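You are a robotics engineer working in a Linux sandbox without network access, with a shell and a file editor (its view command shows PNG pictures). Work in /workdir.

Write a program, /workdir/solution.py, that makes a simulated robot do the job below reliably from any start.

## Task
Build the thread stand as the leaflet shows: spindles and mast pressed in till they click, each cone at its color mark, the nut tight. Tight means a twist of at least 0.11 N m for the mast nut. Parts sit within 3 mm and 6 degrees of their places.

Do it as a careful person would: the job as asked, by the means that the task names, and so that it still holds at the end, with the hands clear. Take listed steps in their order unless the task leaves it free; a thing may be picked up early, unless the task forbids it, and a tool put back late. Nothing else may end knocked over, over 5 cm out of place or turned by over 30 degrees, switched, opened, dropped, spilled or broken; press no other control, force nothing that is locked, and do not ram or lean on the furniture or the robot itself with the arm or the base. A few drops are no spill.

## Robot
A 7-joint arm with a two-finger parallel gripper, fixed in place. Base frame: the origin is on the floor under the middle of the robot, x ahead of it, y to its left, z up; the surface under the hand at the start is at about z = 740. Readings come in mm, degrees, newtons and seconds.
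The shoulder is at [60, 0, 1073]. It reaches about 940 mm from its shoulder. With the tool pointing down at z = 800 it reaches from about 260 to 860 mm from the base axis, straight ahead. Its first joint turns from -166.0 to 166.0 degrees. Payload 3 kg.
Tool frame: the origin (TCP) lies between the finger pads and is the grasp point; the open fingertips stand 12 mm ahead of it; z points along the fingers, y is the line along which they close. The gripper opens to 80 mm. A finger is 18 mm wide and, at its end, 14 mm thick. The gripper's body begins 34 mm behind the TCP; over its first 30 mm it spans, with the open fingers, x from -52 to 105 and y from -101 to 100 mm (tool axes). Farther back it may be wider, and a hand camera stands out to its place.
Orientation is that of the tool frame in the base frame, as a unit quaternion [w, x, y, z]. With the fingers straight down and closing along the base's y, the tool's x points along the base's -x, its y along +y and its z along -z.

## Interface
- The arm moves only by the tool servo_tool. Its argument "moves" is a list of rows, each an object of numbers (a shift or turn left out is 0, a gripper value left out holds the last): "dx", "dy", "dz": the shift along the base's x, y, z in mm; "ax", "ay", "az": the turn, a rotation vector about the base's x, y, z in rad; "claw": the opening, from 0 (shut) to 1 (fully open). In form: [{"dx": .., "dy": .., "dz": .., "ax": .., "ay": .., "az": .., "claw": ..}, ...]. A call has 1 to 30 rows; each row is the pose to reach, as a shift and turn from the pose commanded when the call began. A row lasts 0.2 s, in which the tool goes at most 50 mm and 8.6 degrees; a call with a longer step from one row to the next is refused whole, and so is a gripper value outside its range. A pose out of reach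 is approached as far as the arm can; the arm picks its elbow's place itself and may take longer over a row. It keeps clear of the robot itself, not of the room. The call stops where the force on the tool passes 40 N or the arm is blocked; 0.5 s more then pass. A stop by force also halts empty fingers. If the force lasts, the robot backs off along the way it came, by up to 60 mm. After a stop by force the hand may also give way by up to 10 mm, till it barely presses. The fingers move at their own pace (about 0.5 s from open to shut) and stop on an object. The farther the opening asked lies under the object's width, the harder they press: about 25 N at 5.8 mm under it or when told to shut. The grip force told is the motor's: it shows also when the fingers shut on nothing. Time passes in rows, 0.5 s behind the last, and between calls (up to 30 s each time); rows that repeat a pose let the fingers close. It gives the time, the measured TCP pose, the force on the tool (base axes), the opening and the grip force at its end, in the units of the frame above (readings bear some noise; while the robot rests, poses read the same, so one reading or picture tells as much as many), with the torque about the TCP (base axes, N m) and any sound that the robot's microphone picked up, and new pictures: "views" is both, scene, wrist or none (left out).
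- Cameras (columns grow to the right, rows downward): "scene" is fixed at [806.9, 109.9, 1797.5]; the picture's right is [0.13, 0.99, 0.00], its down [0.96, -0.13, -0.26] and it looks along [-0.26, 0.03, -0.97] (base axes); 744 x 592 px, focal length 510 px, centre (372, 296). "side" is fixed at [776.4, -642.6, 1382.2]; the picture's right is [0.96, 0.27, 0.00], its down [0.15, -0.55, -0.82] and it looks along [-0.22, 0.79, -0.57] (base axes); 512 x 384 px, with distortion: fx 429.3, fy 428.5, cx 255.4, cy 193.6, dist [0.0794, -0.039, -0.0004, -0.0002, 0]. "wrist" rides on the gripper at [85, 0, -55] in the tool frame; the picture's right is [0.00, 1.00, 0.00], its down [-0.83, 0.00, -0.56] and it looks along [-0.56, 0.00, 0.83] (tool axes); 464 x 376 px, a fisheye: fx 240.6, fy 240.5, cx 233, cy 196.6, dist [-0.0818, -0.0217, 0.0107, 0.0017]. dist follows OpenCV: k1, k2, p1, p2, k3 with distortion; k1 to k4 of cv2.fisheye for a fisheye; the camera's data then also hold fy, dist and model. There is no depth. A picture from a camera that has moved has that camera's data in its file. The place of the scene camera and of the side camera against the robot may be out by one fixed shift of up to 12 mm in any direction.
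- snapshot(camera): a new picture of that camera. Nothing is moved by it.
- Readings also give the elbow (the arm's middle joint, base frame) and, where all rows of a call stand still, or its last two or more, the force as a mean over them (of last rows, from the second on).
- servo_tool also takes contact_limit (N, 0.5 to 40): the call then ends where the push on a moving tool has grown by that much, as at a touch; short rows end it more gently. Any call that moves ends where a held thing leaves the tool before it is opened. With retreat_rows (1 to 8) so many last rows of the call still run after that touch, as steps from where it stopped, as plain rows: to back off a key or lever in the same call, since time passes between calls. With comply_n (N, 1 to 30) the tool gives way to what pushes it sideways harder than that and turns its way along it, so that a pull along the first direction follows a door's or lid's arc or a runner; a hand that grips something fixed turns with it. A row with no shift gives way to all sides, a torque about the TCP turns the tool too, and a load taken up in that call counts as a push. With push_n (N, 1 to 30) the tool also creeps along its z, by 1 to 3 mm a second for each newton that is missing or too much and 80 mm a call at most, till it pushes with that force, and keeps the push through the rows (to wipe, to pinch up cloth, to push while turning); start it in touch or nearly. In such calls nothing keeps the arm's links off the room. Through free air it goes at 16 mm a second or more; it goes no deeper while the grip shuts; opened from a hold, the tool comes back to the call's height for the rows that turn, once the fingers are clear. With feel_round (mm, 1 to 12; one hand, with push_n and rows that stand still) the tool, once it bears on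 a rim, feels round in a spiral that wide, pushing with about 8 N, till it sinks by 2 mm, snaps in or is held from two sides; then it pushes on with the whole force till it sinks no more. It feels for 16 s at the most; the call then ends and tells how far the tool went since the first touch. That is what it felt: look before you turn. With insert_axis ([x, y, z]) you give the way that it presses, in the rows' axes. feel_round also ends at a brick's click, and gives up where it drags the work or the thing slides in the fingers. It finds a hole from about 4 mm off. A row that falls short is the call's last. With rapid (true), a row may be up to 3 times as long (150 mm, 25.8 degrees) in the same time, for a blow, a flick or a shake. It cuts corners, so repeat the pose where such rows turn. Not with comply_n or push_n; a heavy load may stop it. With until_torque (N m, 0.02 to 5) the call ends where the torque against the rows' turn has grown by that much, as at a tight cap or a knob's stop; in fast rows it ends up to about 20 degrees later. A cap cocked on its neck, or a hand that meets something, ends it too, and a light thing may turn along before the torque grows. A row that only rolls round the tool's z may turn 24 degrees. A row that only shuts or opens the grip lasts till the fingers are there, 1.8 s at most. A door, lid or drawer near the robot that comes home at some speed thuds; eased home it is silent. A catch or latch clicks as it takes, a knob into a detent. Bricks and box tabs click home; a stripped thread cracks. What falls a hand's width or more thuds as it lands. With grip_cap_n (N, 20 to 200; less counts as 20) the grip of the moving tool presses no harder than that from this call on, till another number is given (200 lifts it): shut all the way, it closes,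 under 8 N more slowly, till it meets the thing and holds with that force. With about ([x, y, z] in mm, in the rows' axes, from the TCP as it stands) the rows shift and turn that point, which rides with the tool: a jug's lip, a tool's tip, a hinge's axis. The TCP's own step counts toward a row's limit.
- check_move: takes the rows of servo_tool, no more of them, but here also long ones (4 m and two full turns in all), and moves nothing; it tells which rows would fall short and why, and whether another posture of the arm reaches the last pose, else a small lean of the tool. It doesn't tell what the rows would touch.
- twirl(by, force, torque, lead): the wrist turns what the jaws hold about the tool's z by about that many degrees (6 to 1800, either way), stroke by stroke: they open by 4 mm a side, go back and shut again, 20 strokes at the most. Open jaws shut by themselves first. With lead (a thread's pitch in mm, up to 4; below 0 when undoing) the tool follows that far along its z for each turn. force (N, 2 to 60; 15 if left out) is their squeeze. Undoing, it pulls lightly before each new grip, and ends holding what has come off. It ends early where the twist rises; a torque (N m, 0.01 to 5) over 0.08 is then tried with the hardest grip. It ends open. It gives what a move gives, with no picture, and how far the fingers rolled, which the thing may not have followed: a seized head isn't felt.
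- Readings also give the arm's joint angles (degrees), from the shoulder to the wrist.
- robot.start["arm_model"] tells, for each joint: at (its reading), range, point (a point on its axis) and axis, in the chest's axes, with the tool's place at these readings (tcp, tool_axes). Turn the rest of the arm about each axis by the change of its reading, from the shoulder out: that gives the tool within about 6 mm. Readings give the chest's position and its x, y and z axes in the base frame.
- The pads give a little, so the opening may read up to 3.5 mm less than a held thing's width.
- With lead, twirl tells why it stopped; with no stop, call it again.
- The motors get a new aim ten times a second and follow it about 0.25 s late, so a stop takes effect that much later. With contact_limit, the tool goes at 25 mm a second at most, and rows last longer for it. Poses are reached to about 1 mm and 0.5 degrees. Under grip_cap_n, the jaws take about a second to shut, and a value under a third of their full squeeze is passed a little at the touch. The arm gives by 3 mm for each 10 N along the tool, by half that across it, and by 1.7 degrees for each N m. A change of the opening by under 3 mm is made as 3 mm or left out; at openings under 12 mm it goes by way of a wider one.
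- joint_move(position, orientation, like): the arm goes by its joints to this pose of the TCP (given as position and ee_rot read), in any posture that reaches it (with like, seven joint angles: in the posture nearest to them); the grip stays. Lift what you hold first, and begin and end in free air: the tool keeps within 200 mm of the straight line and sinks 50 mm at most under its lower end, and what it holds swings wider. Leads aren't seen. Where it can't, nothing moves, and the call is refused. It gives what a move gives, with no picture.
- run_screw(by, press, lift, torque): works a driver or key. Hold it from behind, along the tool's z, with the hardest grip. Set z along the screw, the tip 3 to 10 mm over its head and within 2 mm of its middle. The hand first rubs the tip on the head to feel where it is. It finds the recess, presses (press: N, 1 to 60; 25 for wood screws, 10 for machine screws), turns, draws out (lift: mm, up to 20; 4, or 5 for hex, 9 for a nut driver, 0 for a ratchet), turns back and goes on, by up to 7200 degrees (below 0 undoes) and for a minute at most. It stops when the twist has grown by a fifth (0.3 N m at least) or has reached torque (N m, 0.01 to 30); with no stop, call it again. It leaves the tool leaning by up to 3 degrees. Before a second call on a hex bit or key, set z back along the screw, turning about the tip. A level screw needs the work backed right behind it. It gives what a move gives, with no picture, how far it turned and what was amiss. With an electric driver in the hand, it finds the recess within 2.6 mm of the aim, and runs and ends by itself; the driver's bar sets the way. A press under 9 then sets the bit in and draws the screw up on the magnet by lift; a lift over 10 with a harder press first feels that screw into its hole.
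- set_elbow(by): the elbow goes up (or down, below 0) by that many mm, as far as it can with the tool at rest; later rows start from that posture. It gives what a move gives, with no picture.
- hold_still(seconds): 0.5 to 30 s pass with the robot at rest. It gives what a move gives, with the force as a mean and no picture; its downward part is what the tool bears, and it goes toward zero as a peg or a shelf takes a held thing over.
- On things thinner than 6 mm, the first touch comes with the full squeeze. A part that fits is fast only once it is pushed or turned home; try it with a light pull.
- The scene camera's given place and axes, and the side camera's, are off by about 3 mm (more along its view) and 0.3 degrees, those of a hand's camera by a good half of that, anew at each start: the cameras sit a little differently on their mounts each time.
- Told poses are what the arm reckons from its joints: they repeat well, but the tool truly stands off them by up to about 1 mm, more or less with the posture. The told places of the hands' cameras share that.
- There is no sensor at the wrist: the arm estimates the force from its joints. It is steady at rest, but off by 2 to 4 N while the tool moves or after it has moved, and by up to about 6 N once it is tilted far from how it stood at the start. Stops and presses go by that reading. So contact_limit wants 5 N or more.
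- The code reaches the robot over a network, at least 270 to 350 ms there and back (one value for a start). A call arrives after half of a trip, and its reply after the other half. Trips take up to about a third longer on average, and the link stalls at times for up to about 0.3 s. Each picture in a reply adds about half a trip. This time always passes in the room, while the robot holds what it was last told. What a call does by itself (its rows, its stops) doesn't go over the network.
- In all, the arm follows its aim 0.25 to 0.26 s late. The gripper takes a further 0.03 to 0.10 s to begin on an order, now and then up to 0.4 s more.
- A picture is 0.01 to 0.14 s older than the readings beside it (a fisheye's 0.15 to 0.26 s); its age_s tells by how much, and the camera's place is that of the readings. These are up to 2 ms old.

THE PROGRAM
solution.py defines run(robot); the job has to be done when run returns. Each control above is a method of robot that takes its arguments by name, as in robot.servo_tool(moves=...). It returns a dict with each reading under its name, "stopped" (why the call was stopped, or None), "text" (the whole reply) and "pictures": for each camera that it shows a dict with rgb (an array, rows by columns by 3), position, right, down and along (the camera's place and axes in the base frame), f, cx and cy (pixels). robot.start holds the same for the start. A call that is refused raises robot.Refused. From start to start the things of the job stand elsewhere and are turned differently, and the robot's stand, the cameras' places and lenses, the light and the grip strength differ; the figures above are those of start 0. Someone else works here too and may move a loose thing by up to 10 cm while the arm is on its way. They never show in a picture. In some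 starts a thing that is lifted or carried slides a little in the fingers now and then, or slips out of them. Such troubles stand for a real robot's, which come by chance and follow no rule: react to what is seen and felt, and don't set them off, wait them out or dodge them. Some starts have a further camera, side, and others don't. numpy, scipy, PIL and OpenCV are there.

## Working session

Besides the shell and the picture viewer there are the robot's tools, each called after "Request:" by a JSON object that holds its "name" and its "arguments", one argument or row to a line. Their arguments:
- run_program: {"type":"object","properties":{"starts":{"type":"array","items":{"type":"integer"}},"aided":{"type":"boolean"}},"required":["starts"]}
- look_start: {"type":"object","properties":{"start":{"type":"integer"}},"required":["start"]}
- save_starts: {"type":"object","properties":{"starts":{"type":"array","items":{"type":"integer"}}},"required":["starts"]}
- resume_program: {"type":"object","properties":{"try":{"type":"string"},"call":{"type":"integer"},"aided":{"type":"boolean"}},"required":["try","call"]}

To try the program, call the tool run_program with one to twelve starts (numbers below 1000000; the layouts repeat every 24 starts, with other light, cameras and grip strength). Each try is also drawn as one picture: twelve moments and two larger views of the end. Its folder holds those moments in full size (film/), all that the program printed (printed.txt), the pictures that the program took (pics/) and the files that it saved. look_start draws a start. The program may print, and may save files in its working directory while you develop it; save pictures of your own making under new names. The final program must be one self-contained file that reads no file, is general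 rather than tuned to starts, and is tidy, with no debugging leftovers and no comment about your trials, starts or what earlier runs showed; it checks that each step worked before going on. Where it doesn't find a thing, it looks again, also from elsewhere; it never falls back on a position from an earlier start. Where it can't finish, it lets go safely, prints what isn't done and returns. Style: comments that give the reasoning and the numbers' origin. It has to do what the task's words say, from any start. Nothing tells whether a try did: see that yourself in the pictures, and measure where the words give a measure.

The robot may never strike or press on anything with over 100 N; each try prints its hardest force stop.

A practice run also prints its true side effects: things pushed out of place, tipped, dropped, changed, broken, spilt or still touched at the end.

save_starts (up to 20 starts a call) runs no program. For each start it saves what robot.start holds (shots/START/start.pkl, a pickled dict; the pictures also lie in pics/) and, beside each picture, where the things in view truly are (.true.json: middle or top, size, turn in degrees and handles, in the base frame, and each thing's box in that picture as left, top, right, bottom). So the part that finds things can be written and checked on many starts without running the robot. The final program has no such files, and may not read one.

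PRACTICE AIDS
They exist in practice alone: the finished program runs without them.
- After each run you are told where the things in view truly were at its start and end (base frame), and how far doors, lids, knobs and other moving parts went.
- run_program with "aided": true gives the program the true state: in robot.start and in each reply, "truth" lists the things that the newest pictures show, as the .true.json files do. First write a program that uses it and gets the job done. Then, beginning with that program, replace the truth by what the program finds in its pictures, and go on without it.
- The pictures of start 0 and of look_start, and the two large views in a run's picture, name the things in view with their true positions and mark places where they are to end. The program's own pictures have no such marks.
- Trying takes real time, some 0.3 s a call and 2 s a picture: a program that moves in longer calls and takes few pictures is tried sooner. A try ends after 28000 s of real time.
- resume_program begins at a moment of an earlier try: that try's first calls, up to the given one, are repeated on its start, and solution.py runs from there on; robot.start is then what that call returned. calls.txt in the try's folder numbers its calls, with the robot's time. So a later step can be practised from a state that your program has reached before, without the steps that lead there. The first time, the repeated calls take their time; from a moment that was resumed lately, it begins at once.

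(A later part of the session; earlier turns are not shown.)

Request:
{"name": "run_program", "arguments": {
  "starts": [120,121,122,123,124,125,126,127,128,129,130,131]
}}

```text
start 120: the program ran to its end; ended at 1804 s after 866 calls; force stops 0; side effects: none; picture: runs/020_start120/film.png
truly, at the start (base frame, mm): foam pad middle [370.0, 483.0, 753.0], turned -49.0 degrees; cone holder middle [379.0, 215.0, 768.0], turned 179.0 degrees; yellow thread cone middle [806.0, -137.0, 802.0], turned -66.0 degrees; foam pad middle [467.0, 351.0, 753.0], turned 126.0 degrees; cone holder middle [283.0, 195.0, 754.0], turned -44.0 degrees; green thread cone middle [800.0, 72.0, 802.0], turned -45.0 degrees; foam pad middle [272.0, 445.0, 753.0], turned -148.0 degrees; cone holder middle [439.0, 132.0, 768.0], turned 9.0 degrees; red thread cone middle [726.0, -2.0, 802.0], turned -45.0 degrees; foam pad middle [339.0, 378.0, 753.0], turned -155.0 degrees; cone holder middle [613.0, 12.0, 768.0], turned -10.0 degrees; blue thread cone middle [923.0, 51.0, 802.0], turned 125.0 degrees; thread guide bar middle [673.0, 277.0, 765.0], turned -45.0 degrees; spindle middle [394.0, 542.0, 794.0], turned -45.0 degrees; spindle middle [422.0, 514.0, 794.0], turned -45.0 degrees; spindle middle [450.0, 486.0, 794.0], turned -45.0 degrees
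truly, at the end (base frame, mm): foam pad middle [655.0, 89.0, 775.0], turned -26.0 degrees; cone holder middle [547.0, 192.0, 799.0], turned -155.0 degrees; yellow thread cone middle [812.0, -145.0, 802.0], turned -64.0 degrees; foam pad middle [546.0, 192.0, 775.0], turned 128.0 degrees; cone holder middle [655.0, 89.0, 799.0], turned 115.0 degrees; green thread cone middle [797.0, 64.0, 802.0], turned -42.0 degrees; foam pad middle [600.0, 142.0, 775.0], turned 149.0 degrees; cone holder middle [492.0, 244.0, 799.0], turned 37.0 degrees; red thread cone middle [726.0, -14.0, 802.0], turned -42.0 degrees; foam pad middle [492.0, 243.0, 775.0], turned -174.0 degrees; cone holder middle [601.0, 141.0, 799.0], turned -20.0 degrees; blue thread cone middle [921.0, 48.0, 802.0], turned 128.0 degrees; thread guide bar middle [185.0, 494.0, 744.0], turned 45.0 degrees; spindle middle [546.0, 192.0, 800.0], turned -87.0 degrees; spindle middle [601.0, 141.0, 800.0], turned -87.0 degrees; spindle middle [655.0, 89.0, 800.0], turned -85.0 degrees
foam pad: it did not go on
foam pad: it did not go on
foam pad: it slipped out of the fingers
foam pad: it did not go on
foam pad: it did not go on
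foam pad: it is not on its rod
cone holder: it did not go on
cone holder: it did not go on
lower mast: it slipped out of the fingers
lower mast: it did not click
Stopped: no lower mast is to be seen.
Not fitted: lower mast, yellow cone, green cone, red cone, blue cone, upper mast, guide bar, nut.
calls 866 time 1804 real 4333

start 121: the program ran to its end; ended at 1036 s after 568 calls; force stops 0; side effects: none; picture: runs/020_start121/film.png
truly, at the start (base frame, mm): foam pad middle [34.0, 619.0, 751.0], turned 0.0 degrees; cone holder middle [407.0, 236.0, 754.0], turned -159.0 degrees; yellow thread cone middle [771.0, 344.0, 802.0], turned -24.0 degrees; foam pad middle [128.0, 507.0, 753.0], turned 100.0 degrees; cone holder middle [619.0, 270.0, 763.0], turned -27.0 degrees; green thread cone middle [615.0, 517.0, 802.0], turned 0.0 degrees; foam pad middle [35.0, 339.0, 753.0], turned 109.0 degrees; cone holder middle [312.0, 306.0, 768.0], turned 78.0 degrees; red thread cone middle [615.0, 412.0, 802.0], turned 0.0 degrees; foam pad middle [156.0, 387.0, 753.0], turned 39.0 degrees; cone holder middle [547.0, 318.0, 768.0], turned 34.0 degrees; blue thread cone middle [775.0, 545.0, 802.0], turned -118.0 degrees; thread guide bar middle [380.0, 572.0, 765.0], turned 0.0 degrees; spindle middle [-5.0, 562.0, 794.0], turned 0.0 degrees; spindle middle [35.0, 562.0, 794.0], turned 0.0 degrees; spindle middle [75.0, 562.0, 794.0], turned 0.0 degrees
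truly, at the end (base frame, mm): foam pad middle [417.0, 445.0, 775.0], turned -45.0 degrees; cone holder middle [492.0, 446.0, 799.0], turned -37.0 degrees; yellow thread cone middle [267.0, 445.0, 833.0], turned 6.0 degrees; foam pad middle [492.0, 445.0, 775.0], turned 45.0 degrees; cone holder middle [418.0, 445.0, 799.0], turned 32.0 degrees; green thread cone middle [342.0, 447.0, 833.0], turned 61.0 degrees; foam pad middle [343.0, 445.0, 775.0], turned 97.0 degrees; cone holder middle [342.0, 445.0, 799.0], turned 99.0 degrees; red thread cone middle [417.0, 445.0, 833.0], turned 15.0 degrees; foam pad middle [267.0, 445.0, 775.0], turned 26.0 degrees; cone holder middle [267.0, 445.0, 799.0], turned 44.0 degrees; blue thread cone middle [492.0, 447.0, 833.0], turned -43.0 degrees; thread guide bar middle [379.0, 491.0, 975.0], turned -180.0 degrees; spindle middle [493.0, 445.0, 800.0], turned -46.0 degrees; spindle middle [418.0, 445.0, 800.0], turned -46.0 degrees; spindle middle [343.0, 445.0, 800.0], turned -31.0 degrees
The thread stand is built.
calls 568 time 1036 real 3171

start 122: the program ran to its end; ended at 980 s after 1153 calls; force stops 0; side effects: none; picture: runs/020_start122/film.png
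truly, at the start (base frame, mm): foam pad middle [291.0, 610.0, 753.0], turned -45.0 degrees; cone holder middle [328.0, 341.0, 768.0], turned -68.0 degrees; yellow thread cone middle [745.0, 62.0, 802.0], turned 164.0 degrees; foam pad middle [379.0, 516.0, 753.0], turned 96.0 degrees; cone holder middle [212.0, 479.0, 768.0], turned -73.0 degrees; green thread cone middle [730.0, 214.0, 802.0], turned -45.0 degrees; foam pad middle [138.0, 536.0, 753.0], turned 101.0 degrees; cone holder middle [332.0, 220.0, 754.0], turned 139.0 degrees; red thread cone middle [655.0, 139.0, 802.0], turned -45.0 degrees; foam pad middle [278.0, 411.0, 753.0], turned -104.0 degrees; cone holder middle [585.0, 115.0, 768.0], turned 10.0 degrees; blue thread cone middle [858.0, 129.0, 802.0], turned 15.0 degrees; thread guide bar middle [602.0, 419.0, 765.0], turned -45.0 degrees; spindle middle [323.0, 684.0, 794.0], turned -45.0 degrees; spindle middle [351.0, 655.0, 794.0], turned -45.0 degrees; spindle middle [380.0, 627.0, 794.0], turned -45.0 degrees
truly, at the end (base frame, mm): foam pad middle [486.0, 356.0, 775.0], turned -29.0 degrees; cone holder middle [487.0, 355.0, 799.0], turned -67.0 degrees; yellow thread cone middle [745.0, 62.0, 802.0], turned 164.0 degrees; foam pad middle [539.0, 303.0, 775.0], turned 125.0 degrees; cone holder middle [433.0, 408.0, 799.0], turned -103.0 degrees; green thread cone middle [730.0, 214.0, 802.0], turned -45.0 degrees; foam pad middle [592.0, 249.0, 775.0], turned 56.0 degrees; cone holder middle [399.0, 273.0, 768.0], turned -117.0 degrees; red thread cone middle [656.0, 139.0, 802.0], turned -45.0 degrees; foam pad middle [433.0, 408.0, 775.0], turned -124.0 degrees; cone holder middle [539.0, 302.0, 799.0], turned 40.0 degrees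; blue thread cone middle [859.0, 129.0, 802.0], turned 15.0 degrees; thread guide bar middle [820.0, -69.0, 744.0], turned -135.0 degrees; spindle middle [592.0, 249.0, 800.0], turned -91.0 degrees; spindle middle [486.0, 355.0, 800.0], turned -76.0 degrees; spindle middle [539.0, 302.0, 800.0], turned -77.0 degrees
cone holder: the arm was stopped: out of reach
cone holder: the arm was stopped: out of reach
cone holder: the arm was stopped: out of reach
cone holder: the arm was stopped: out of reach
cone holder: the arm was stopped: out of reach
cone holder: the arm was stopped: out of reach
cone holder: the arm was stopped: out of reach
cone holder: the arm was stopped: out of reach
cone holder: the arm was stopped: out of reach
cone holder: the arm was stopped: out of reach
cone holder: the arm was stopped: out of reach
cone holder: the arm was stopped: out of reach
cone holder: the arm was stopped: out of reach
Stopped: the cone holder could not be fitted.
Not fitted: cone holder, lower mast, yellow cone, green cone, red cone, blue cone, upper mast, guide bar, nut.
The hand could not withdraw: the arm was stopped: out of reach.
calls 1153 time 980 real 2072

start 123: the program ran to its end; ended at 1056 s after 566 calls; force stops 0; side effects: none; picture: runs/020_start123/film.png
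truly, at the start (base frame, mm): foam pad middle [316.0, 359.0, 753.0], turned 144.0 degrees; cone holder middle [435.0, 118.0, 768.0], turned 120.0 degrees; yellow thread cone middle [848.0, -98.0, 802.0], turned -176.0 degrees; foam pad middle [424.0, 431.0, 753.0], turned -36.0 degrees; cone holder middle [513.0, -35.0, 754.0], turned -42.0 degrees; green thread cone middle [800.0, 72.0, 802.0], turned -45.0 degrees; foam pad middle [217.0, 404.0, 753.0], turned 116.0 degrees; cone holder middle [288.0, 264.0, 768.0], turned 178.0 degrees; red thread cone middle [726.0, -2.0, 802.0], turned -45.0 degrees; foam pad middle [404.0, 325.0, 753.0], turned 74.0 degrees; cone holder middle [579.0, 57.0, 768.0], turned -7.0 degrees; blue thread cone middle [922.0, -1.0, 802.0], turned 24.0 degrees; thread guide bar middle [673.0, 277.0, 765.0], turned -45.0 degrees; spindle middle [394.0, 542.0, 794.0], turned -45.0 degrees; spindle middle [422.0, 514.0, 794.0], turned -45.0 degrees; spindle middle [450.0, 486.0, 794.0], turned -45.0 degrees
truly, at the end (base frame, mm): foam pad middle [557.0, 214.0, 775.0], turned 124.0 degrees; cone holder middle [504.0, 267.0, 799.0], turned 135.0 degrees; yellow thread cone middle [504.0, 268.0, 833.0], turned -145.0 degrees; foam pad middle [610.0, 161.0, 775.0], turned -80.0 degrees; cone holder middle [663.0, 108.0, 799.0], turned 143.0 degrees; green thread cone middle [556.0, 215.0, 833.0], turned 0.0 degrees; foam pad middle [663.0, 109.0, 775.0], turned 90.0 degrees; cone holder middle [557.0, 214.0, 799.0], turned 178.0 degrees; red thread cone middle [610.0, 162.0, 833.0], turned -29.0 degrees; foam pad middle [504.0, 267.0, 775.0], turned 58.0 degrees; cone holder middle [610.0, 161.0, 799.0], turned 8.0 degrees; blue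 thread cone middle [662.0, 108.0, 833.0], turned 99.0 degrees; thread guide bar middle [616.0, 220.0, 975.0], turned -45.0 degrees; spindle middle [557.0, 214.0, 800.0], turned -88.0 degrees; spindle middle [610.0, 161.0, 800.0], turned -89.0 degrees; spindle middle [663.0, 108.0, 800.0], turned -88.0 degrees
The thread stand is built.
calls 566 time 1056 real 3208

start 124: the program ran to its end; ended at 1095 s after 587 calls; force stops 0; side effects: none; picture: runs/020_start124/film.png
truly, at the start (base frame, mm): foam pad middle [292.0, 342.0, 753.0], turned 52.0 degrees; cone holder middle [503.0, 132.0, 768.0], turned -145.0 degrees; yellow thread cone middle [879.0, -66.0, 802.0], turned 79.0 degrees; foam pad middle [504.0, 391.0, 753.0], turned 61.0 degrees; cone holder middle [362.0, 269.0, 768.0], turned -147.0 degrees; green thread cone middle [836.0, 107.0, 802.0], turned -45.0 degrees; foam pad middle [359.0, 410.0, 753.0], turned 21.0 degrees; cone holder middle [406.0, 228.0, 768.0], turned 20.0 degrees; red thread cone middle [762.0, 33.0, 802.0], turned -45.0 degrees; foam pad middle [457.0, 481.0, 753.0], turned -114.0 degrees; cone holder middle [627.0, 32.0, 768.0], turned -94.0 degrees; blue thread cone middle [924.0, 5.0, 802.0], turned -125.0 degrees; thread guide bar middle [709.0, 313.0, 765.0], turned -45.0 degrees; spindle middle [429.0, 578.0, 794.0], turned -45.0 degrees; spindle middle [458.0, 549.0, 794.0], turned -45.0 degrees; spindle middle [486.0, 521.0, 794.0], turned -45.0 degrees
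truly, at the end (base frame, mm): foam pad middle [592.0, 249.0, 775.0], turned 37.0 degrees; cone holder middle [593.0, 250.0, 799.0], turned -146.0 degrees; yellow thread cone middle [540.0, 303.0, 833.0], turned 110.0 degrees; foam pad middle [646.0, 197.0, 775.0], turned 53.0 degrees; cone holder middle [698.0, 143.0, 799.0], turned -171.0 degrees; green thread cone middle [593.0, 249.0, 833.0], turned -74.0 degrees; foam pad middle [539.0, 303.0, 775.0], turned 12.0 degrees; cone holder middle [645.0, 196.0, 799.0], turned 21.0 degrees; red thread cone middle [646.0, 197.0, 833.0], turned 60.0 degrees; foam pad middle [698.0, 143.0, 775.0], turned -144.0 degrees; cone holder middle [539.0, 303.0, 799.0], turned -94.0 degrees; blue thread cone middle [699.0, 143.0, 833.0], turned -50.0 degrees; thread guide bar middle [651.0, 255.0, 975.0], turned 135.0 degrees; spindle middle [592.0, 249.0, 800.0], turned -74.0 degrees; spindle middle [645.0, 196.0, 800.0], turned -88.0 degrees; spindle middle [698.0, 143.0, 800.0], turned -59.0 degrees
spindle: it slipped out of the fingers
The thread stand is built.
calls 587 time 1095 real 3285

start 125: the program ran to its end; ended at 1292 s after 688 calls; force stops 0; side effects: none; picture: runs/020_start125/film.png
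truly, at the start (base frame, mm): foam pad middle [351.0, 426.0, 753.0], turned 173.0 degrees; cone holder middle [435.0, -27.0, 754.0], turned 145.0 degrees; yellow thread cone middle [823.0, -204.0, 802.0], turned -175.0 degrees; foam pad middle [509.0, 436.0, 751.0], turned -120.0 degrees; cone holder middle [310.0, 140.0, 759.0], turned -33.0 degrees; green thread cone middle [800.0, 1.0, 802.0], turned -45.0 degrees; foam pad middle [295.0, 309.0, 753.0], turned 5.0 degrees; cone holder middle [265.0, 189.0, 759.0], turned 91.0 degrees; red thread cone middle [726.0, -73.0, 802.0], turned -45.0 degrees; foam pad middle [371.0, 189.0, 753.0], turned 97.0 degrees; cone holder middle [578.0, -38.0, 768.0], turned -45.0 degrees; blue thread cone middle [928.0, -68.0, 802.0], turned -177.0 degrees; thread guide bar middle [673.0, 206.0, 765.0], turned -45.0 degrees; spindle middle [394.0, 472.0, 794.0], turned -45.0 degrees; spindle middle [422.0, 443.0, 794.0], turned -45.0 degrees; spindle middle [450.0, 415.0, 794.0], turned -45.0 degrees
truly, at the end (base frame, mm): foam pad middle [611.0, 90.0, 775.0], turned 108.0 degrees; cone holder middle [662.0, 37.0, 799.0], turned -112.0 degrees; yellow thread cone middle [505.0, 197.0, 833.0], turned -131.0 degrees; foam pad middle [662.0, 37.0, 775.0], turned -151.0 degrees; cone holder middle [557.0, 144.0, 799.0], turned -31.0 degrees; green thread cone middle [557.0, 144.0, 833.0], turned 0.0 degrees; foam pad middle [503.0, 195.0, 775.0], turned 6.0 degrees; cone holder middle [610.0, 91.0, 799.0], turned 68.0 degrees; red thread cone middle [610.0, 92.0, 833.0], turned -30.0 degrees; foam pad middle [556.0, 144.0, 775.0], turned 125.0 degrees; cone holder middle [504.0, 197.0, 799.0], turned -32.0 degrees; blue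 thread cone middle [662.0, 38.0, 833.0], turned -118.0 degrees; thread guide bar middle [616.0, 149.0, 975.0], turned -45.0 degrees; spindle middle [610.0, 90.0, 800.0], turned -89.0 degrees; spindle middle [663.0, 37.0, 800.0], turned -103.0 degrees; spindle middle [504.0, 196.0, 800.0], turned -74.0 degrees
foam pad: it slipped out of the fingers
foam pad: it isn't where it was last seen
guide bar: it slipped out of the fingers
The thread stand is built.
calls 688 time 1292 real 3588

start 126: the program ran to its end; ended at 1191 s after 643 calls; force stops 0; side effects: none; picture: runs/020_start126/film.png
truly, at the start (base frame, mm): foam pad middle [22.0, 529.0, 753.0], turned 124.0 degrees; cone holder middle [94.0, 470.0, 763.0], turned 125.0 degrees; yellow thread cone middle [674.0, 542.0, 802.0], turned 28.0 degrees; foam pad middle [-14.0, 628.0, 753.0], turned -129.0 degrees; cone holder middle [160.0, 436.0, 754.0], turned 14.0 degrees; green thread cone middle [515.0, 717.0, 802.0], turned 0.0 degrees; foam pad middle [-131.0, 651.0, 753.0], turned -75.0 degrees; cone holder middle [383.0, 499.0, 768.0], turned -72.0 degrees; red thread cone middle [515.0, 612.0, 802.0], turned 0.0 degrees; foam pad middle [67.0, 618.0, 753.0], turned 95.0 degrees; cone holder middle [451.0, 551.0, 768.0], turned 12.0 degrees; blue thread cone middle [647.0, 654.0, 802.0], turned 165.0 degrees; thread guide bar middle [280.0, 772.0, 765.0], turned 0.0 degrees; spindle middle [-105.0, 762.0, 794.0], turned 0.0 degrees; spindle middle [-65.0, 762.0, 794.0], turned 0.0 degrees; spindle middle [-25.0, 762.0, 794.0], turned 0.0 degrees
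truly, at the end (base frame, mm): foam pad middle [168.0, 645.0, 775.0], turned 94.0 degrees; cone holder middle [318.0, 645.0, 799.0], turned 157.0 degrees; yellow thread cone middle [168.0, 646.0, 833.0], turned 73.0 degrees; foam pad middle [244.0, 645.0, 775.0], turned -153.0 degrees; cone holder middle [393.0, 645.0, 799.0], turned -22.0 degrees; green thread cone middle [242.0, 645.0, 833.0], turned 130.0 degrees; foam pad middle [394.0, 645.0, 775.0], turned -135.0 degrees; cone holder middle [168.0, 645.0, 799.0], turned -70.0 degrees; red thread cone middle [317.0, 646.0, 833.0], turned 15.0 degrees; foam pad middle [318.0, 646.0, 775.0], turned 77.0 degrees; cone holder middle [243.0, 646.0, 799.0], turned 57.0 degrees; blue thread cone middle [393.0, 646.0, 833.0], turned -135.0 degrees; thread guide bar middle [281.0, 692.0, 975.0], turned -180.0 degrees; spindle middle [318.0, 645.0, 800.0], turned -44.0 degrees; spindle middle [243.0, 645.0, 800.0], turned -28.0 degrees; spindle middle [168.0, 645.0, 800.0], turned -30.0 degrees
spindle: it slipped out of the fingers
foam pad: it slipped out of the fingers
The thread stand is built.
calls 643 time 1191 real 3647

start 127: the program ran to its end; ended at 1103 s after 586 calls; force stops 0; side effects: none; picture: runs/020_start127/film.png
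truly, at the start (base frame, mm): foam pad middle [34.0, 670.0, 750.0], turned 71.0 degrees; cone holder middle [106.0, 354.0, 768.0], turned -40.0 degrees; yellow thread cone middle [715.0, 462.0, 802.0], turned 0.0 degrees; foam pad middle [136.0, 540.0, 753.0], turned -33.0 degrees; cone holder middle [538.0, 343.0, 768.0], turned 83.0 degrees; green thread cone middle [615.0, 567.0, 802.0], turned 0.0 degrees; foam pad middle [29.0, 416.0, 753.0], turned 142.0 degrees; cone holder middle [290.0, 319.0, 763.0], turned 26.0 degrees; red thread cone middle [615.0, 462.0, 802.0], turned 0.0 degrees; foam pad middle [316.0, 397.0, 753.0], turned 77.0 degrees; cone holder middle [706.0, 379.0, 768.0], turned 60.0 degrees; blue thread cone middle [744.0, 578.0, 802.0], turned -121.0 degrees; thread guide bar middle [380.0, 622.0, 765.0], turned 0.0 degrees; spindle middle [-5.0, 612.0, 794.0], turned 0.0 degrees; spindle middle [35.0, 612.0, 794.0], turned 0.0 degrees; spindle middle [75.0, 612.0, 794.0], turned 0.0 degrees
truly, at the end (base frame, mm): foam pad middle [492.0, 495.0, 775.0], turned 23.0 degrees; cone holder middle [267.0, 495.0, 799.0], turned -70.0 degrees; yellow thread cone middle [268.0, 494.0, 833.0], turned 30.0 degrees; foam pad middle [417.0, 496.0, 775.0], turned -97.0 degrees; cone holder middle [342.0, 495.0, 799.0], turned 129.0 degrees; green thread cone middle [341.0, 495.0, 833.0], turned 45.0 degrees; foam pad middle [267.0, 495.0, 775.0], turned 130.0 degrees; cone holder middle [492.0, 496.0, 799.0], turned 25.0 degrees; red thread cone middle [417.0, 495.0, 833.0], turned 15.0 degrees; foam pad middle [342.0, 495.0, 775.0], turned 94.0 degrees; cone holder middle [417.0, 495.0, 799.0], turned 88.0 degrees; blue thread cone middle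 [492.0, 496.0, 833.0], turned -46.0 degrees; thread guide bar middle [380.0, 541.0, 975.0], turned -180.0 degrees; spindle middle [493.0, 495.0, 800.0], turned -47.0 degrees; spindle middle [418.0, 495.0, 800.0], turned -46.0 degrees; spindle middle [343.0, 495.0, 800.0], turned -31.0 degrees
foam pad: it isn't where it was last seen
The thread stand is built.
calls 586 time 1102 real 3251

start 128: the program ran to its end; ended at 1032 s after 545 calls; force stops 0; side effects: none; picture: runs/020_start128/film.png
truly, at the start (base frame, mm): foam pad middle [233.0, 590.0, 753.0], turned -69.0 degrees; cone holder middle [285.0, 356.0, 768.0], turned -155.0 degrees; yellow thread cone middle [769.0, 111.0, 802.0], turned -136.0 degrees; foam pad middle [310.0, 508.0, 753.0], turned -16.0 degrees; cone holder middle [171.0, 502.0, 768.0], turned 30.0 degrees; green thread cone middle [730.0, 214.0, 802.0], turned -45.0 degrees; foam pad middle [183.0, 410.0, 750.0], turned -14.0 degrees; cone holder middle [404.0, 274.0, 768.0], turned -50.0 degrees; red thread cone middle [655.0, 139.0, 802.0], turned -45.0 degrees; foam pad middle [237.0, 477.0, 753.0], turned 46.0 degrees; cone holder middle [550.0, 106.0, 768.0], turned 146.0 degrees; blue thread cone middle [856.0, 185.0, 802.0], turned -174.0 degrees; thread guide bar middle [602.0, 419.0, 765.0], turned -45.0 degrees; spindle middle [323.0, 684.0, 794.0], turned -45.0 degrees; spindle middle [351.0, 655.0, 794.0], turned -45.0 degrees; spindle middle [380.0, 627.0, 794.0], turned -45.0 degrees
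truly, at the end (base frame, mm): foam pad middle [487.0, 355.0, 775.0], turned -145.0 degrees; cone holder middle [486.0, 356.0, 799.0], turned 160.0 degrees; yellow thread cone middle [433.0, 410.0, 833.0], turned -106.0 degrees; foam pad middle [433.0, 409.0, 775.0], turned -14.0 degrees; cone holder middle [433.0, 409.0, 799.0], turned 17.0 degrees; green thread cone middle [486.0, 356.0, 833.0], turned -15.0 degrees; foam pad middle [593.0, 249.0, 775.0], turned -89.0 degrees; cone holder middle [539.0, 303.0, 799.0], turned -50.0 degrees; red thread cone middle [538.0, 303.0, 833.0], turned -29.0 degrees; foam pad middle [539.0, 302.0, 775.0], turned 19.0 degrees; cone holder middle [592.0, 250.0, 799.0], turned 133.0 degrees; blue thread cone middle [592.0, 250.0, 833.0], turned -143.0 degrees; thread guide bar middle [545.0, 362.0, 975.0], turned -45.0 degrees; spindle middle [539.0, 302.0, 800.0], turned -87.0 degrees; spindle middle [486.0, 355.0, 800.0], turned -73.0 degrees; spindle middle [592.0, 249.0, 800.0], turned -88.0 degrees
The thread stand is built.
calls 545 time 1032 real 3098

start 129: the program ran to its end; ended at 1005 s after 542 calls; force stops 0; side effects: none; picture: runs/020_start129/film.png
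truly, at the start (base frame, mm): foam pad middle [332.0, 470.0, 753.0], turned 129.0 degrees; cone holder middle [319.0, 211.0, 768.0], turned 87.0 degrees; yellow thread cone middle [754.0, -169.0, 802.0], turned 81.0 degrees; foam pad middle [386.0, 269.0, 753.0], turned 125.0 degrees; cone holder middle [613.0, -156.0, 764.0], turned 39.0 degrees; green thread cone middle [765.0, 37.0, 802.0], turned -45.0 degrees; foam pad middle [353.0, 118.0, 753.0], turned -39.0 degrees; cone holder middle [417.0, 31.0, 759.0], turned -88.0 degrees; red thread cone middle [691.0, -38.0, 802.0], turned -45.0 degrees; foam pad middle [359.0, 346.0, 753.0], turned -150.0 degrees; cone holder middle [557.0, -11.0, 768.0], turned -70.0 degrees; blue thread cone middle [851.0, -75.0, 802.0], turned 141.0 degrees; thread guide bar middle [638.0, 242.0, 765.0], turned -45.0 degrees; spindle middle [359.0, 507.0, 794.0], turned -45.0 degrees; spindle middle [387.0, 479.0, 794.0], turned -45.0 degrees; spindle middle [415.0, 450.0, 794.0], turned -45.0 degrees
truly, at the end (base frame, mm): foam pad middle [521.0, 179.0, 775.0], turned 83.0 degrees; cone holder middle [521.0, 179.0, 799.0], turned 58.0 degrees; yellow thread cone middle [469.0, 232.0, 833.0], turned 126.0 degrees; foam pad middle [575.0, 125.0, 775.0], turned 107.0 degrees; cone holder middle [628.0, 73.0, 799.0], turned 18.0 degrees; green thread cone middle [521.0, 179.0, 833.0], turned 0.0 degrees; foam pad middle [627.0, 73.0, 775.0], turned -51.0 degrees; cone holder middle [468.0, 232.0, 799.0], turned -68.0 degrees; red thread cone middle [575.0, 126.0, 833.0], turned -30.0 degrees; foam pad middle [468.0, 232.0, 775.0], turned -133.0 degrees; cone holder middle [574.0, 126.0, 799.0], turned 30.0 degrees; blue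 thread cone middle [627.0, 73.0, 833.0], turned 156.0 degrees; thread guide bar middle [581.0, 185.0, 975.0], turned -45.0 degrees; spindle middle [522.0, 178.0, 800.0], turned -89.0 degrees; spindle middle [575.0, 125.0, 800.0], turned -88.0 degrees; spindle middle [468.0, 231.0, 800.0], turned -60.0 degrees
The thread stand is built.
calls 542 time 1005 real 3068

start 130: the program ran to its end; ended at 1048 s after 563 calls; force stops 0; side effects: none; picture: runs/020_start130/film.png
truly, at the start (base frame, mm): foam pad middle [56.0, 517.0, 753.0], turned -91.0 degrees; cone holder middle [201.0, 268.0, 759.0], turned -111.0 degrees; yellow thread cone middle [743.0, 393.0, 802.0], turned -131.0 degrees; foam pad middle [117.0, 444.0, 753.0], turned -15.0 degrees; cone holder middle [105.0, 269.0, 763.0], turned 108.0 degrees; green thread cone middle [615.0, 517.0, 802.0], turned 0.0 degrees; foam pad middle [19.0, 317.0, 753.0], turned -146.0 degrees; cone holder middle [654.0, 311.0, 768.0], turned -40.0 degrees; red thread cone middle [615.0, 412.0, 802.0], turned 0.0 degrees; foam pad middle [132.0, 346.0, 753.0], turned -111.0 degrees; cone holder middle [442.0, 349.0, 768.0], turned -72.0 degrees; blue thread cone middle [760.0, 523.0, 802.0], turned 96.0 degrees; thread guide bar middle [380.0, 572.0, 765.0], turned 0.0 degrees; spindle middle [-5.0, 562.0, 794.0], turned 0.0 degrees; spindle middle [35.0, 562.0, 794.0], turned 0.0 degrees; spindle middle [75.0, 562.0, 794.0], turned 0.0 degrees
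truly, at the end (base frame, mm): foam pad middle [493.0, 444.0, 775.0], turned -135.0 degrees; cone holder middle [418.0, 444.0, 799.0], turned -110.0 degrees; yellow thread cone middle [267.0, 445.0, 833.0], turned -101.0 degrees; foam pad middle [418.0, 444.0, 775.0], turned -2.0 degrees; cone holder middle [492.0, 445.0, 799.0], turned 144.0 degrees; green thread cone middle [342.0, 445.0, 833.0], turned 60.0 degrees; foam pad middle [268.0, 445.0, 775.0], turned -157.0 degrees; cone holder middle [342.0, 445.0, 799.0], turned 21.0 degrees; red thread cone middle [418.0, 445.0, 833.0], turned 14.0 degrees; foam pad middle [343.0, 445.0, 775.0], turned -95.0 degrees; cone holder middle [268.0, 445.0, 799.0], turned -86.0 degrees; blue thread cone middle [492.0, 445.0, 833.0], turned 171.0 degrees; thread guide bar middle [381.0, 491.0, 975.0], turned -180.0 degrees; spindle middle [493.0, 445.0, 800.0], turned -46.0 degrees; spindle middle [418.0, 445.0, 800.0], turned -47.0 degrees; spindle middle [343.0, 445.0, 800.0], turned -31.0 degrees
The thread stand is built.
calls 563 time 1048 real 3288

start 131: the program ran to its end; ended at 1097 s after 579 calls; force stops 0; side effects: none; picture: runs/020_start131/film.png
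truly, at the start (base frame, mm): foam pad middle [7.0, 530.0, 753.0], turned -99.0 degrees; cone holder middle [51.0, 321.0, 763.0], turned -150.0 degrees; yellow thread cone middle [756.0, 397.0, 802.0], turned 4.0 degrees; foam pad middle [162.0, 540.0, 753.0], turned -49.0 degrees; cone holder middle [258.0, 318.0, 763.0], turned 32.0 degrees; green thread cone middle [615.0, 567.0, 802.0], turned 0.0 degrees; foam pad middle [48.0, 669.0, 751.0], turned -21.0 degrees; cone holder middle [548.0, 317.0, 763.0], turned 98.0 degrees; red thread cone middle [615.0, 462.0, 802.0], turned 0.0 degrees; foam pad middle [147.0, 400.0, 753.0], turned -100.0 degrees; cone holder middle [446.0, 401.0, 768.0], turned -160.0 degrees; blue thread cone middle [733.0, 546.0, 802.0], turned 39.0 degrees; thread guide bar middle [380.0, 622.0, 765.0], turned 0.0 degrees; spindle middle [-5.0, 612.0, 794.0], turned 0.0 degrees; spindle middle [35.0, 612.0, 794.0], turned 0.0 degrees; spindle middle [75.0, 612.0, 794.0], turned 0.0 degrees
truly, at the end (base frame, mm): foam pad middle [343.0, 495.0, 775.0], turned 167.0 degrees; cone holder middle [492.0, 496.0, 799.0], turned 152.0 degrees; yellow thread cone middle [268.0, 495.0, 833.0], turned 34.0 degrees; foam pad middle [492.0, 495.0, 775.0], turned -107.0 degrees; cone holder middle [418.0, 496.0, 799.0], turned 33.0 degrees; green thread cone middle [342.0, 495.0, 833.0], turned 45.0 degrees; foam pad middle [418.0, 496.0, 775.0], turned -64.0 degrees; cone holder middle [342.0, 496.0, 799.0], turned 127.0 degrees; red thread cone middle [417.0, 495.0, 833.0], turned 15.0 degrees; foam pad middle [268.0, 495.0, 775.0], turned -100.0 degrees; cone holder middle [268.0, 494.0, 799.0], turned -174.0 degrees; blue thread cone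 middle [492.0, 496.0, 833.0], turned 129.0 degrees; thread guide bar middle [380.0, 540.0, 975.0], turned 180.0 degrees; spindle middle [493.0, 495.0, 800.0], turned -47.0 degrees; spindle middle [418.0, 495.0, 800.0], turned -47.0 degrees; spindle middle [343.0, 495.0, 800.0], turned -32.0 degrees
foam pad: it slipped out of the fingers
foam pad: it slipped out of the fingers
foam pad: it did not go on
The thread stand is built.
calls 579 time 1097 real 3327
```

```bash
cd /workdir; cat sl.sh; grep -v "^$" runs/020_start120/log.txt | sed -n 1,3p | cut -c1-160; ./sl.sh 020_start120 "TOOK foam" 75 175
```

```text
#!/bin/bash
# sl.sh run from-pattern nlines : compact log
grep -v "^ *$" runs/$1/log.txt | grep -v "stops so far.*\]$" | grep -v "bring FAILED\|fit FAILED\|take FAILED\|look_again [a-z]" | awk -v p="$2" '$0~p{f=1} f' | head -${3:-40} | sed -e 's/  */ /g; s/servo_tool //; s/contact_limit/lim/; s/true-est/te/; s/foam //g; s/cone holder/holder/g; s/\[ /[/g; s/ t[0-9]*\]/]/' | cut -c1-${4:-150}
[18 t25] kit [673.5 277.6   0. ] -45.0 [-0.45, 1.53, -0.58, -0.27, 0.04, 0.1] shoulder [-238.1 -629.9 1072.9]
[21 t32] marks ('yellow', 'green', 'red', 'blue')
[27 t40] rods ['spindle [-384.9  -10.1  794.6] T0.4/131', 'spindle [-345.   -10.   794.6] T0.3/96', 'spindle [-305.2  -10.2  794.7] T0.3/53', 'spindle [-265.2  
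[171] TOOK pad head 150 lean 0 slant 0 op 39.8 8.0 load [-0.1 -0. 1.4]
[174] check_load pad L 0.64 -> 0.64 shift [0. 0. -0.] foot [0. 0. -0.] turn [0. -0. -0.] 
[175] brought pad ('head 135 lean 0', 'goal z', np.float64(784.4), 'short', 30, 'off', array([-0.1, 0. ]))
[176] {'lim': 9} z 814.1 F [-0.4 0.2 2.3] op 50.0 []
[179] at_seat pad -0.5 L 0.92 
[179] BUILT pad 
[184] look_at pad [-198.1 -92.6 752.7] T0.0/112 L 0.95 was [0.1 0.1 0.3] 
[192] {'lim': 7} z 762.3 F [-0.2 -0.3 0. ] op 70.0 []
[194] TOOK pad head 135 lean 0 slant 0 op 39.6 6.9 load [-0.1 0. 1.6]
[197] check_load pad L 0.71 -> 0.71 shift [-0. 0. -0.] foot [-0. 0. -0.] turn [0. -0. 0.] 
[198] brought pad ('head 135 lean 0', 'goal z', np.float64(784.6), 'short', 30, 'off', array([-0.1, 0.3]))
[199] {'lim': 9} z 813.9 F [-0.4 -0.2 1.6] op 39.6 []
[202] at_seat pad 0.0 L 0.92 
[202] BUILT pad 
[207] look_at pad [-403.2 -164.2 752.7] T5.2/85 L 0.93 was [-0.2 -0.3 0.2] 
[215] {'lim': 7} z 762.4 F [-0.9 -0.7 2.6] op 69.6 []
[217] TOOK pad head -150 lean 0 slant 0 op 39.4 8.9 load [0. -0. 1.2]
[220] check_load pad L 0.78 -> 0.78 shift [0. 0. 0.] foot [0. 0. -0.] turn [0. 0. 0.] 
[221] brought pad ('head 150 lean 0', 'goal z', np.float64(784.2), 'short', 30, 'off', array([-0.4, 0.4]))
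[222] {'lim': 9} z 813.9 F [-0.9 -0.3 1.2] op 50.2 []
[225] at_seat pad 0.5 L 0.92 
[225] BUILT pad 
[230] look_at pad [-360. -68.7 752.9] T0.0/98 L 0.94 was [-0. 0.1 0.4] 
[238] {'lim': 7} z 763.0 F [-0.5 0.2 1.1] op 70.2 []
[240] TOOK pad head 105 lean 0 slant 0 op 39.6 6.6 load [0.4 -0. 1.9]
[243] check_load pad L 0.65 -> 0.7 shift [2.9 0. -3. ] foot [3.4 0. -3. ] turn [-0. 2.4 -0. ] 
[246] check_load pad L 0.68 -> 0.68 shift [-0. 0. 0.] foot [-0. -0. 0.] turn [-0. -0. -0.] 
[247] brought pad ('head 45 lean 2', 'goal z', np.float64(782.0), 'short', 33, 'off', array([0.2, 0.4]))
[248] {'lim': 9} z 847.5 F [-0.8 0.9 0.2] op 39.6 ['stopped in row 5: touch']
[249] {'push_n': 8, 'feel_round': 4} z 837.4 F [-0.2 1.8 0.2] op 49.6 ['the tool went since the first touch: [-0.6, -0.6, -0.1]', 'stopped in row 3: it sank and bears again, o
[250] {'lim': 9} z 837.3 F [-1.4 1. 0.6] op 49.4 ['stopped in row 3: touch']
[254] check_load pad L 0.06 -> 0.06 shift [0. -0. -0.] foot [0. 0. 0.] turn [0. -0. -0.] 
[255] brought pad ('head 45 lean 2', 'goal z', np.float64(782.0), 'short', 33, 'off', array([-0.5, -0.4]))
[256] {'lim': 9} z 837.3 F [-1.9 -0.2 1.2] op 49.4 ['stopped in row 8: touch']
[257] {'push_n': 8, 'feel_round': 4} z 837.5 F [-0.1 -0.2 1.5] op 49.4 ['the tool went since the first touch: [-0.7, 0.0, 0.1]', 'stopped in row 3: it sank and bears again, or
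[258] {'lim': 9} z 837.1 F [-1.3 0. 2.2] op 49.4 ['stopped in row 3: touch']
[262] {'lim': 5} z 762.2 F [-1.3 -1. 0.9] op 49.4 []
[264] SET DOWN pad [49.8 -240.5 753. ] T0.0/0 head 45 lean 2
[269] look_at pad [48.4 -241.9 752.6] T0.0/136 L 0.95 was [1.4 1.4 0.4] 
[277] {'lim': 7} z 762.9 F [-0.9 0. 0.2] op 70.4 []
[279] {} z 765.6 F [-0.7 -0.1 0. ] op 34.6 ['stopped in row 1: the held thing left the tool']
[284] check_load pad L 0.34 -> 0.66 shift [2.9 0.2 -0.6] foot [3.5 0.2 -0.6] turn [-0.1 2.4 0. ] 
[285] brought pad ('head 45 lean 2', 'goal z', np.float64(784.7), 'short', 30, 'off', array([-0.2, 0.5]))
[286] {'lim': 9} z 835.0 F [-1. -0.3 2.2] op 49.0 ['stopped in row 8: touch']
[287] {'push_n': 8, 'feel_round': 4} z 834.7 F [-4.2 -2.4 1.1] op 49.4 ['the tool went since the first touch: [-1.5, -1.7, -0.2]', 'stopped in row 3: it sank and bears again, 
[288] {'lim': 9} z 834.5 F [-2.8 -0.9 0.6] op 49.4 ['stopped in row 3: touch']
[292] {'lim': 5} z 761.9 F [-1.6 0.9 2.8] op 49.4 []
[295] SET DOWN pad [50. -238.6 753. ] T0.0/0 head 45 lean 2
[300] look_at pad [48.1 -239.5 752.7] T0.0/143 L 0.95 was [2. 0.9 0.3] 
[308] {'lim': 7} z 762.9 F [-0.9 0.2 0.6] op 70.4 []
[310] TOOK pad head 45 lean 0 slant 0 op 39.2 7.4 load [0.9 0. 2.8]
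[313] check_load pad L 0.67 -> 0.73 shift [1. 0.1 -2.4] foot [1.4 0.1 -2.4] turn [-0.1 1.8 -0. ] 
[314] brought pad ('head 45 lean 2', 'goal z', np.float64(783.5), 'short', 30, 'off', array([-0.2, 0.6]))
[315] {'lim': 9} z 854.5 F [-0.3 0. 0.5] op 39.2 ['stopped in row 4: touch']
[316] {'push_n': 8, 'feel_round': 4} z 831.3 F [0.8 0.2 1.3] op 39.6 ['the tool went since the first touch: [0.9, -0.1, -19.2]', 'stopped in row 3: it sank and bears again, or
[317] {'lim': 9} z 829.0 F [-0.3 -1.2 0.4] op 37.2 ['stopped in row 4: touch']
[321] check_load pad L -0.04 -> -0.04 shift [0. -0. -0.] foot [0. 0. 0.] turn [0. -0. 0.] 
[322] brought pad ('head 45 lean 2', 'goal z', np.float64(783.5), 'short', 33, 'off', array([-0.2, 0.2]))
[323] {'lim': 9} z 816.4 F [-0.5 -1. 1.3] op 37.2 []
[332] at_seat pad None L -0.07 
[339] at_seat pad None L -0.07 
[348] noted pad [' [147. -98.2 774.6] T1.8/83 ']
[351] look_at pad [146.9 -98.5 774.9] T3.2/144 L 0.88 was [0. 0.3 -0.3] 
[351] SEARCH pad [146.9 -98.5 774.9] T3.2/144
[356] look_at pad [146.9 -98.4 774.6] T4.1/64 L 0.93 was [0. -0.1 0.3] 
[364] {'lim': 7} z 784.5 F [-0.9 -1. 0.5] op 70.2 []
[366] TOOK pad head -0 lean 0 slant 1 op 39.2 8.6 load [-0. -0. 2.3]
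[369] check_load pad L 0.71 -> 0.71 shift [0. 0. 0.] foot [0. 0. 0.] turn [-0. -0. -0.] 
[370] brought pad ('head 30 lean 1', 'goal z', np.float64(785.3), 'short', 30, 'off', array([0.3, 0.1]))
[371] {'lim': 9} z 852.3 F [-0.4 -0.5 -1.1] op 39.2 ['stopped in row 5: touch']
[372] {'push_n': 8, 'feel_round': 4} z 836.9 F [-0.9 -1.6 0.5] op 38.4 ['the tool went since the first touch: [-0.7, -0.6, -10.7]', 'stopped in row 3: the held thing left the 
[373] {'lim': 9} z 815.4 F [-1.5 -1.8 1.3] op 38.4 []
[379] at_seat pad -4.0 L 0.55 
[379] BUILT pad 
[384] look_at holder [-63.4 -267.7 767.7] T0.0/2 L 0.93 was [0.2 0. -0. ] 
```

```bash
cd /workdir; grep -v "^$" runs/020_start122/log.txt | sed -n 1p | cut -c1-160; grep -v "^$" runs/020_start122/log.txt | grep -n "out of reach" | head -1; grep -v "^$" runs/020_start122/log.txt | grep -B12 -A6 -m1 "out of reach" | cut -c1-220; sort -k1,1n -k2,2n /tmp/odd0.txt /tmp/odd1.txt | sed 's/np.float64//' | cut -c1-110 | awk '/found \[\]/ {print; next} {n++} END {print n, "found"}'
```

```text
[19 t26] kit [602.4 418.9   0. ] -45.1 [0.96, 1.83, 0.36, -0.19, 0.17, -0.15] shoulder [ -86.1 -679.9 1073.1]
127:[407 t613]     servo_tool {} z 828.8 F [ 0.6  0.7 -0.6] op 0.0 ['out of reach, approached as far as the arm can: row 9 (row 9: joint 6, 7 at its end (1 is at the shoulder)']
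[323 t543]     servo_tool {'contact_limit': 6} z 814.6 F [-1.3 -0.8  0. ] op 29.0 []
[326 t547] at_seat cone holder 0.0 L 0.7 
[326 t547] BUILT cone holder 
[331 t552] look_at cone holder [ -50.6 -332.4  753.2] T93.8/-89 L 0.89 was [ 0.4 -0.8  1. ] 
[335 t557] look_again cone holder [ -50.5 -332.3  753.3] T94.1/-89 L 0.72 was [-0.  -0.  -0.1] 
[339 t563]     servo_tool {'contact_limit': 7} z 760.4 F [-0.6  0.  -0.7] op 45.9 []
[341 t566] TOOK cone holder head 91 lean 16 slant -80 op 26.9 23.2 load [ 1.3 -0.   7.9]
[341 t566] brought cone holder None
[344 t576]     servo_tool {'contact_limit': 5} z 785.2 F [-0.7 -1.7 -0.8] op 26.9 ['stopped in row 8: touch']
[346 t580] SET DOWN cone holder [ -35.9 -244.   767.9] T0.0/0 head -150 lean 58
[346 t580] not built cone holder 
[406 t580] take FAILED Blocked the hand can't get at it cone holder [ -35.9 -244.   767.9] T0.0/0
[407 t613]     servo_tool {} z 828.8 F [ 0.6  0.7 -0.6] op 0.0 ['out of reach, approached as far as the arm can: row 9 (row 9: joint 6, 7 at its end (1 is at the shoulder)']
[407 t613] make_room FAILED Failed the arm was stopped: out of reach cone holder [ -35.9 -244.   767.9] T0.0/0
[408 t614]     servo_tool {} z 836.5 F [-0.3 -1.  -0.8] op 0.0 ['out of reach, approached as far as the arm can: row 2 (row 2: joint 6, 7 at its end (1 is at the shoulder)']
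[468 t614] take FAILED Blocked the hand can't get at it cone holder [ -35.9 -244.   767.9] T0.0/0
[469 t644]     servo_tool {} z 834.6 F [ 0.2  0.5 -0.6] op 0.0 ['out of reach, approached as far as the arm can: row 3 (row 3: joint 6, 7 at its end (1 is at the shoulder)']
[469 t644] make_room FAILED Failed the arm was stopped: out of reach cone holder [ -35.9 -244.   767.9] T0.0/0
[470 t645]     servo_tool {} z 842.1 F [ 0.5  0.7 -1.1] op 0.0 ['out of reach, approached as far as the arm can: row 2 (row 2: joint 6, 7 at its end (1 is at the shoulder)']
111 437 foam pad [ 103. -146.  796.] 76 | found [] 2 1s | rec (1, 71, (0.57))
111 1159 red cone [  34. -129.  832.] 5 | found [] 0 153s | rec (8, 0, (0.56))
113 608 foam pad [ 127. -124.  796.] 90 | found [] 2 1s | rec (2, 90, (0.77))
113 632 foam pad [  73. -162.  773.] 60 | found [] 2 11s | rec (1, 61, (0.76))
113 856 foam pad [ 131. -114.  796.] 90 | found [] 2 38s | rec (4, 73, (0.42))
113 862 cone holder [ 113. -111.  839.] 3 | found [] 2 46s | rec (57, 91, (0.41))
114 394 foam pad [  92. -129.  805.] 90 | found [] 2 21s | rec (1, 90, (0.68))
114 446 foam pad [  96. -129.  805.] 90 | found [] 2 1s | rec (1, 89, (0.7))
114 446 foam pad [ 157. -140.  771.] 130 | found [] 2 1s | rec (1, 50, (0.7))
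114 582 foam pad [  -9. -188.  774.] 86 | found [] 2 28s | rec (1, 94, (0.63))
114 709 foam pad [  14. -176.  786.] 25 | found [] 2 1s | rec (4, 23, (0.65))
114 790 cone holder [ 114. -127.  848.] 5 | found [] 2 40s | rec (64, 95, (0.26))
116 242 foam pad [ 122. -139.  797.] 74 | found [] 1 36s | rec (1, 74, (0.65))
116 477 foam pad [  62. -153.  784.] 180 | found [] 0 36s | rec (1, 1, (0.82))
116 710 cone holder [ 119. -213.  763.] 97 | found [] 0 63s | rec (1, 90, (0.77))
117 377 foam pad [ 100. -119.  805.] 79 | found [] 2 4s | rec (2, 78, (0.77))
117 1294 blue cone [ 146. -129.  855.] 51 | found [] 0 164s | rec (42, 47, (0.46))
117 1294 foam pad [  95. -119.  805.] 90 | found [] 2 60s | rec (1, 90, (0.39))
48 found
```

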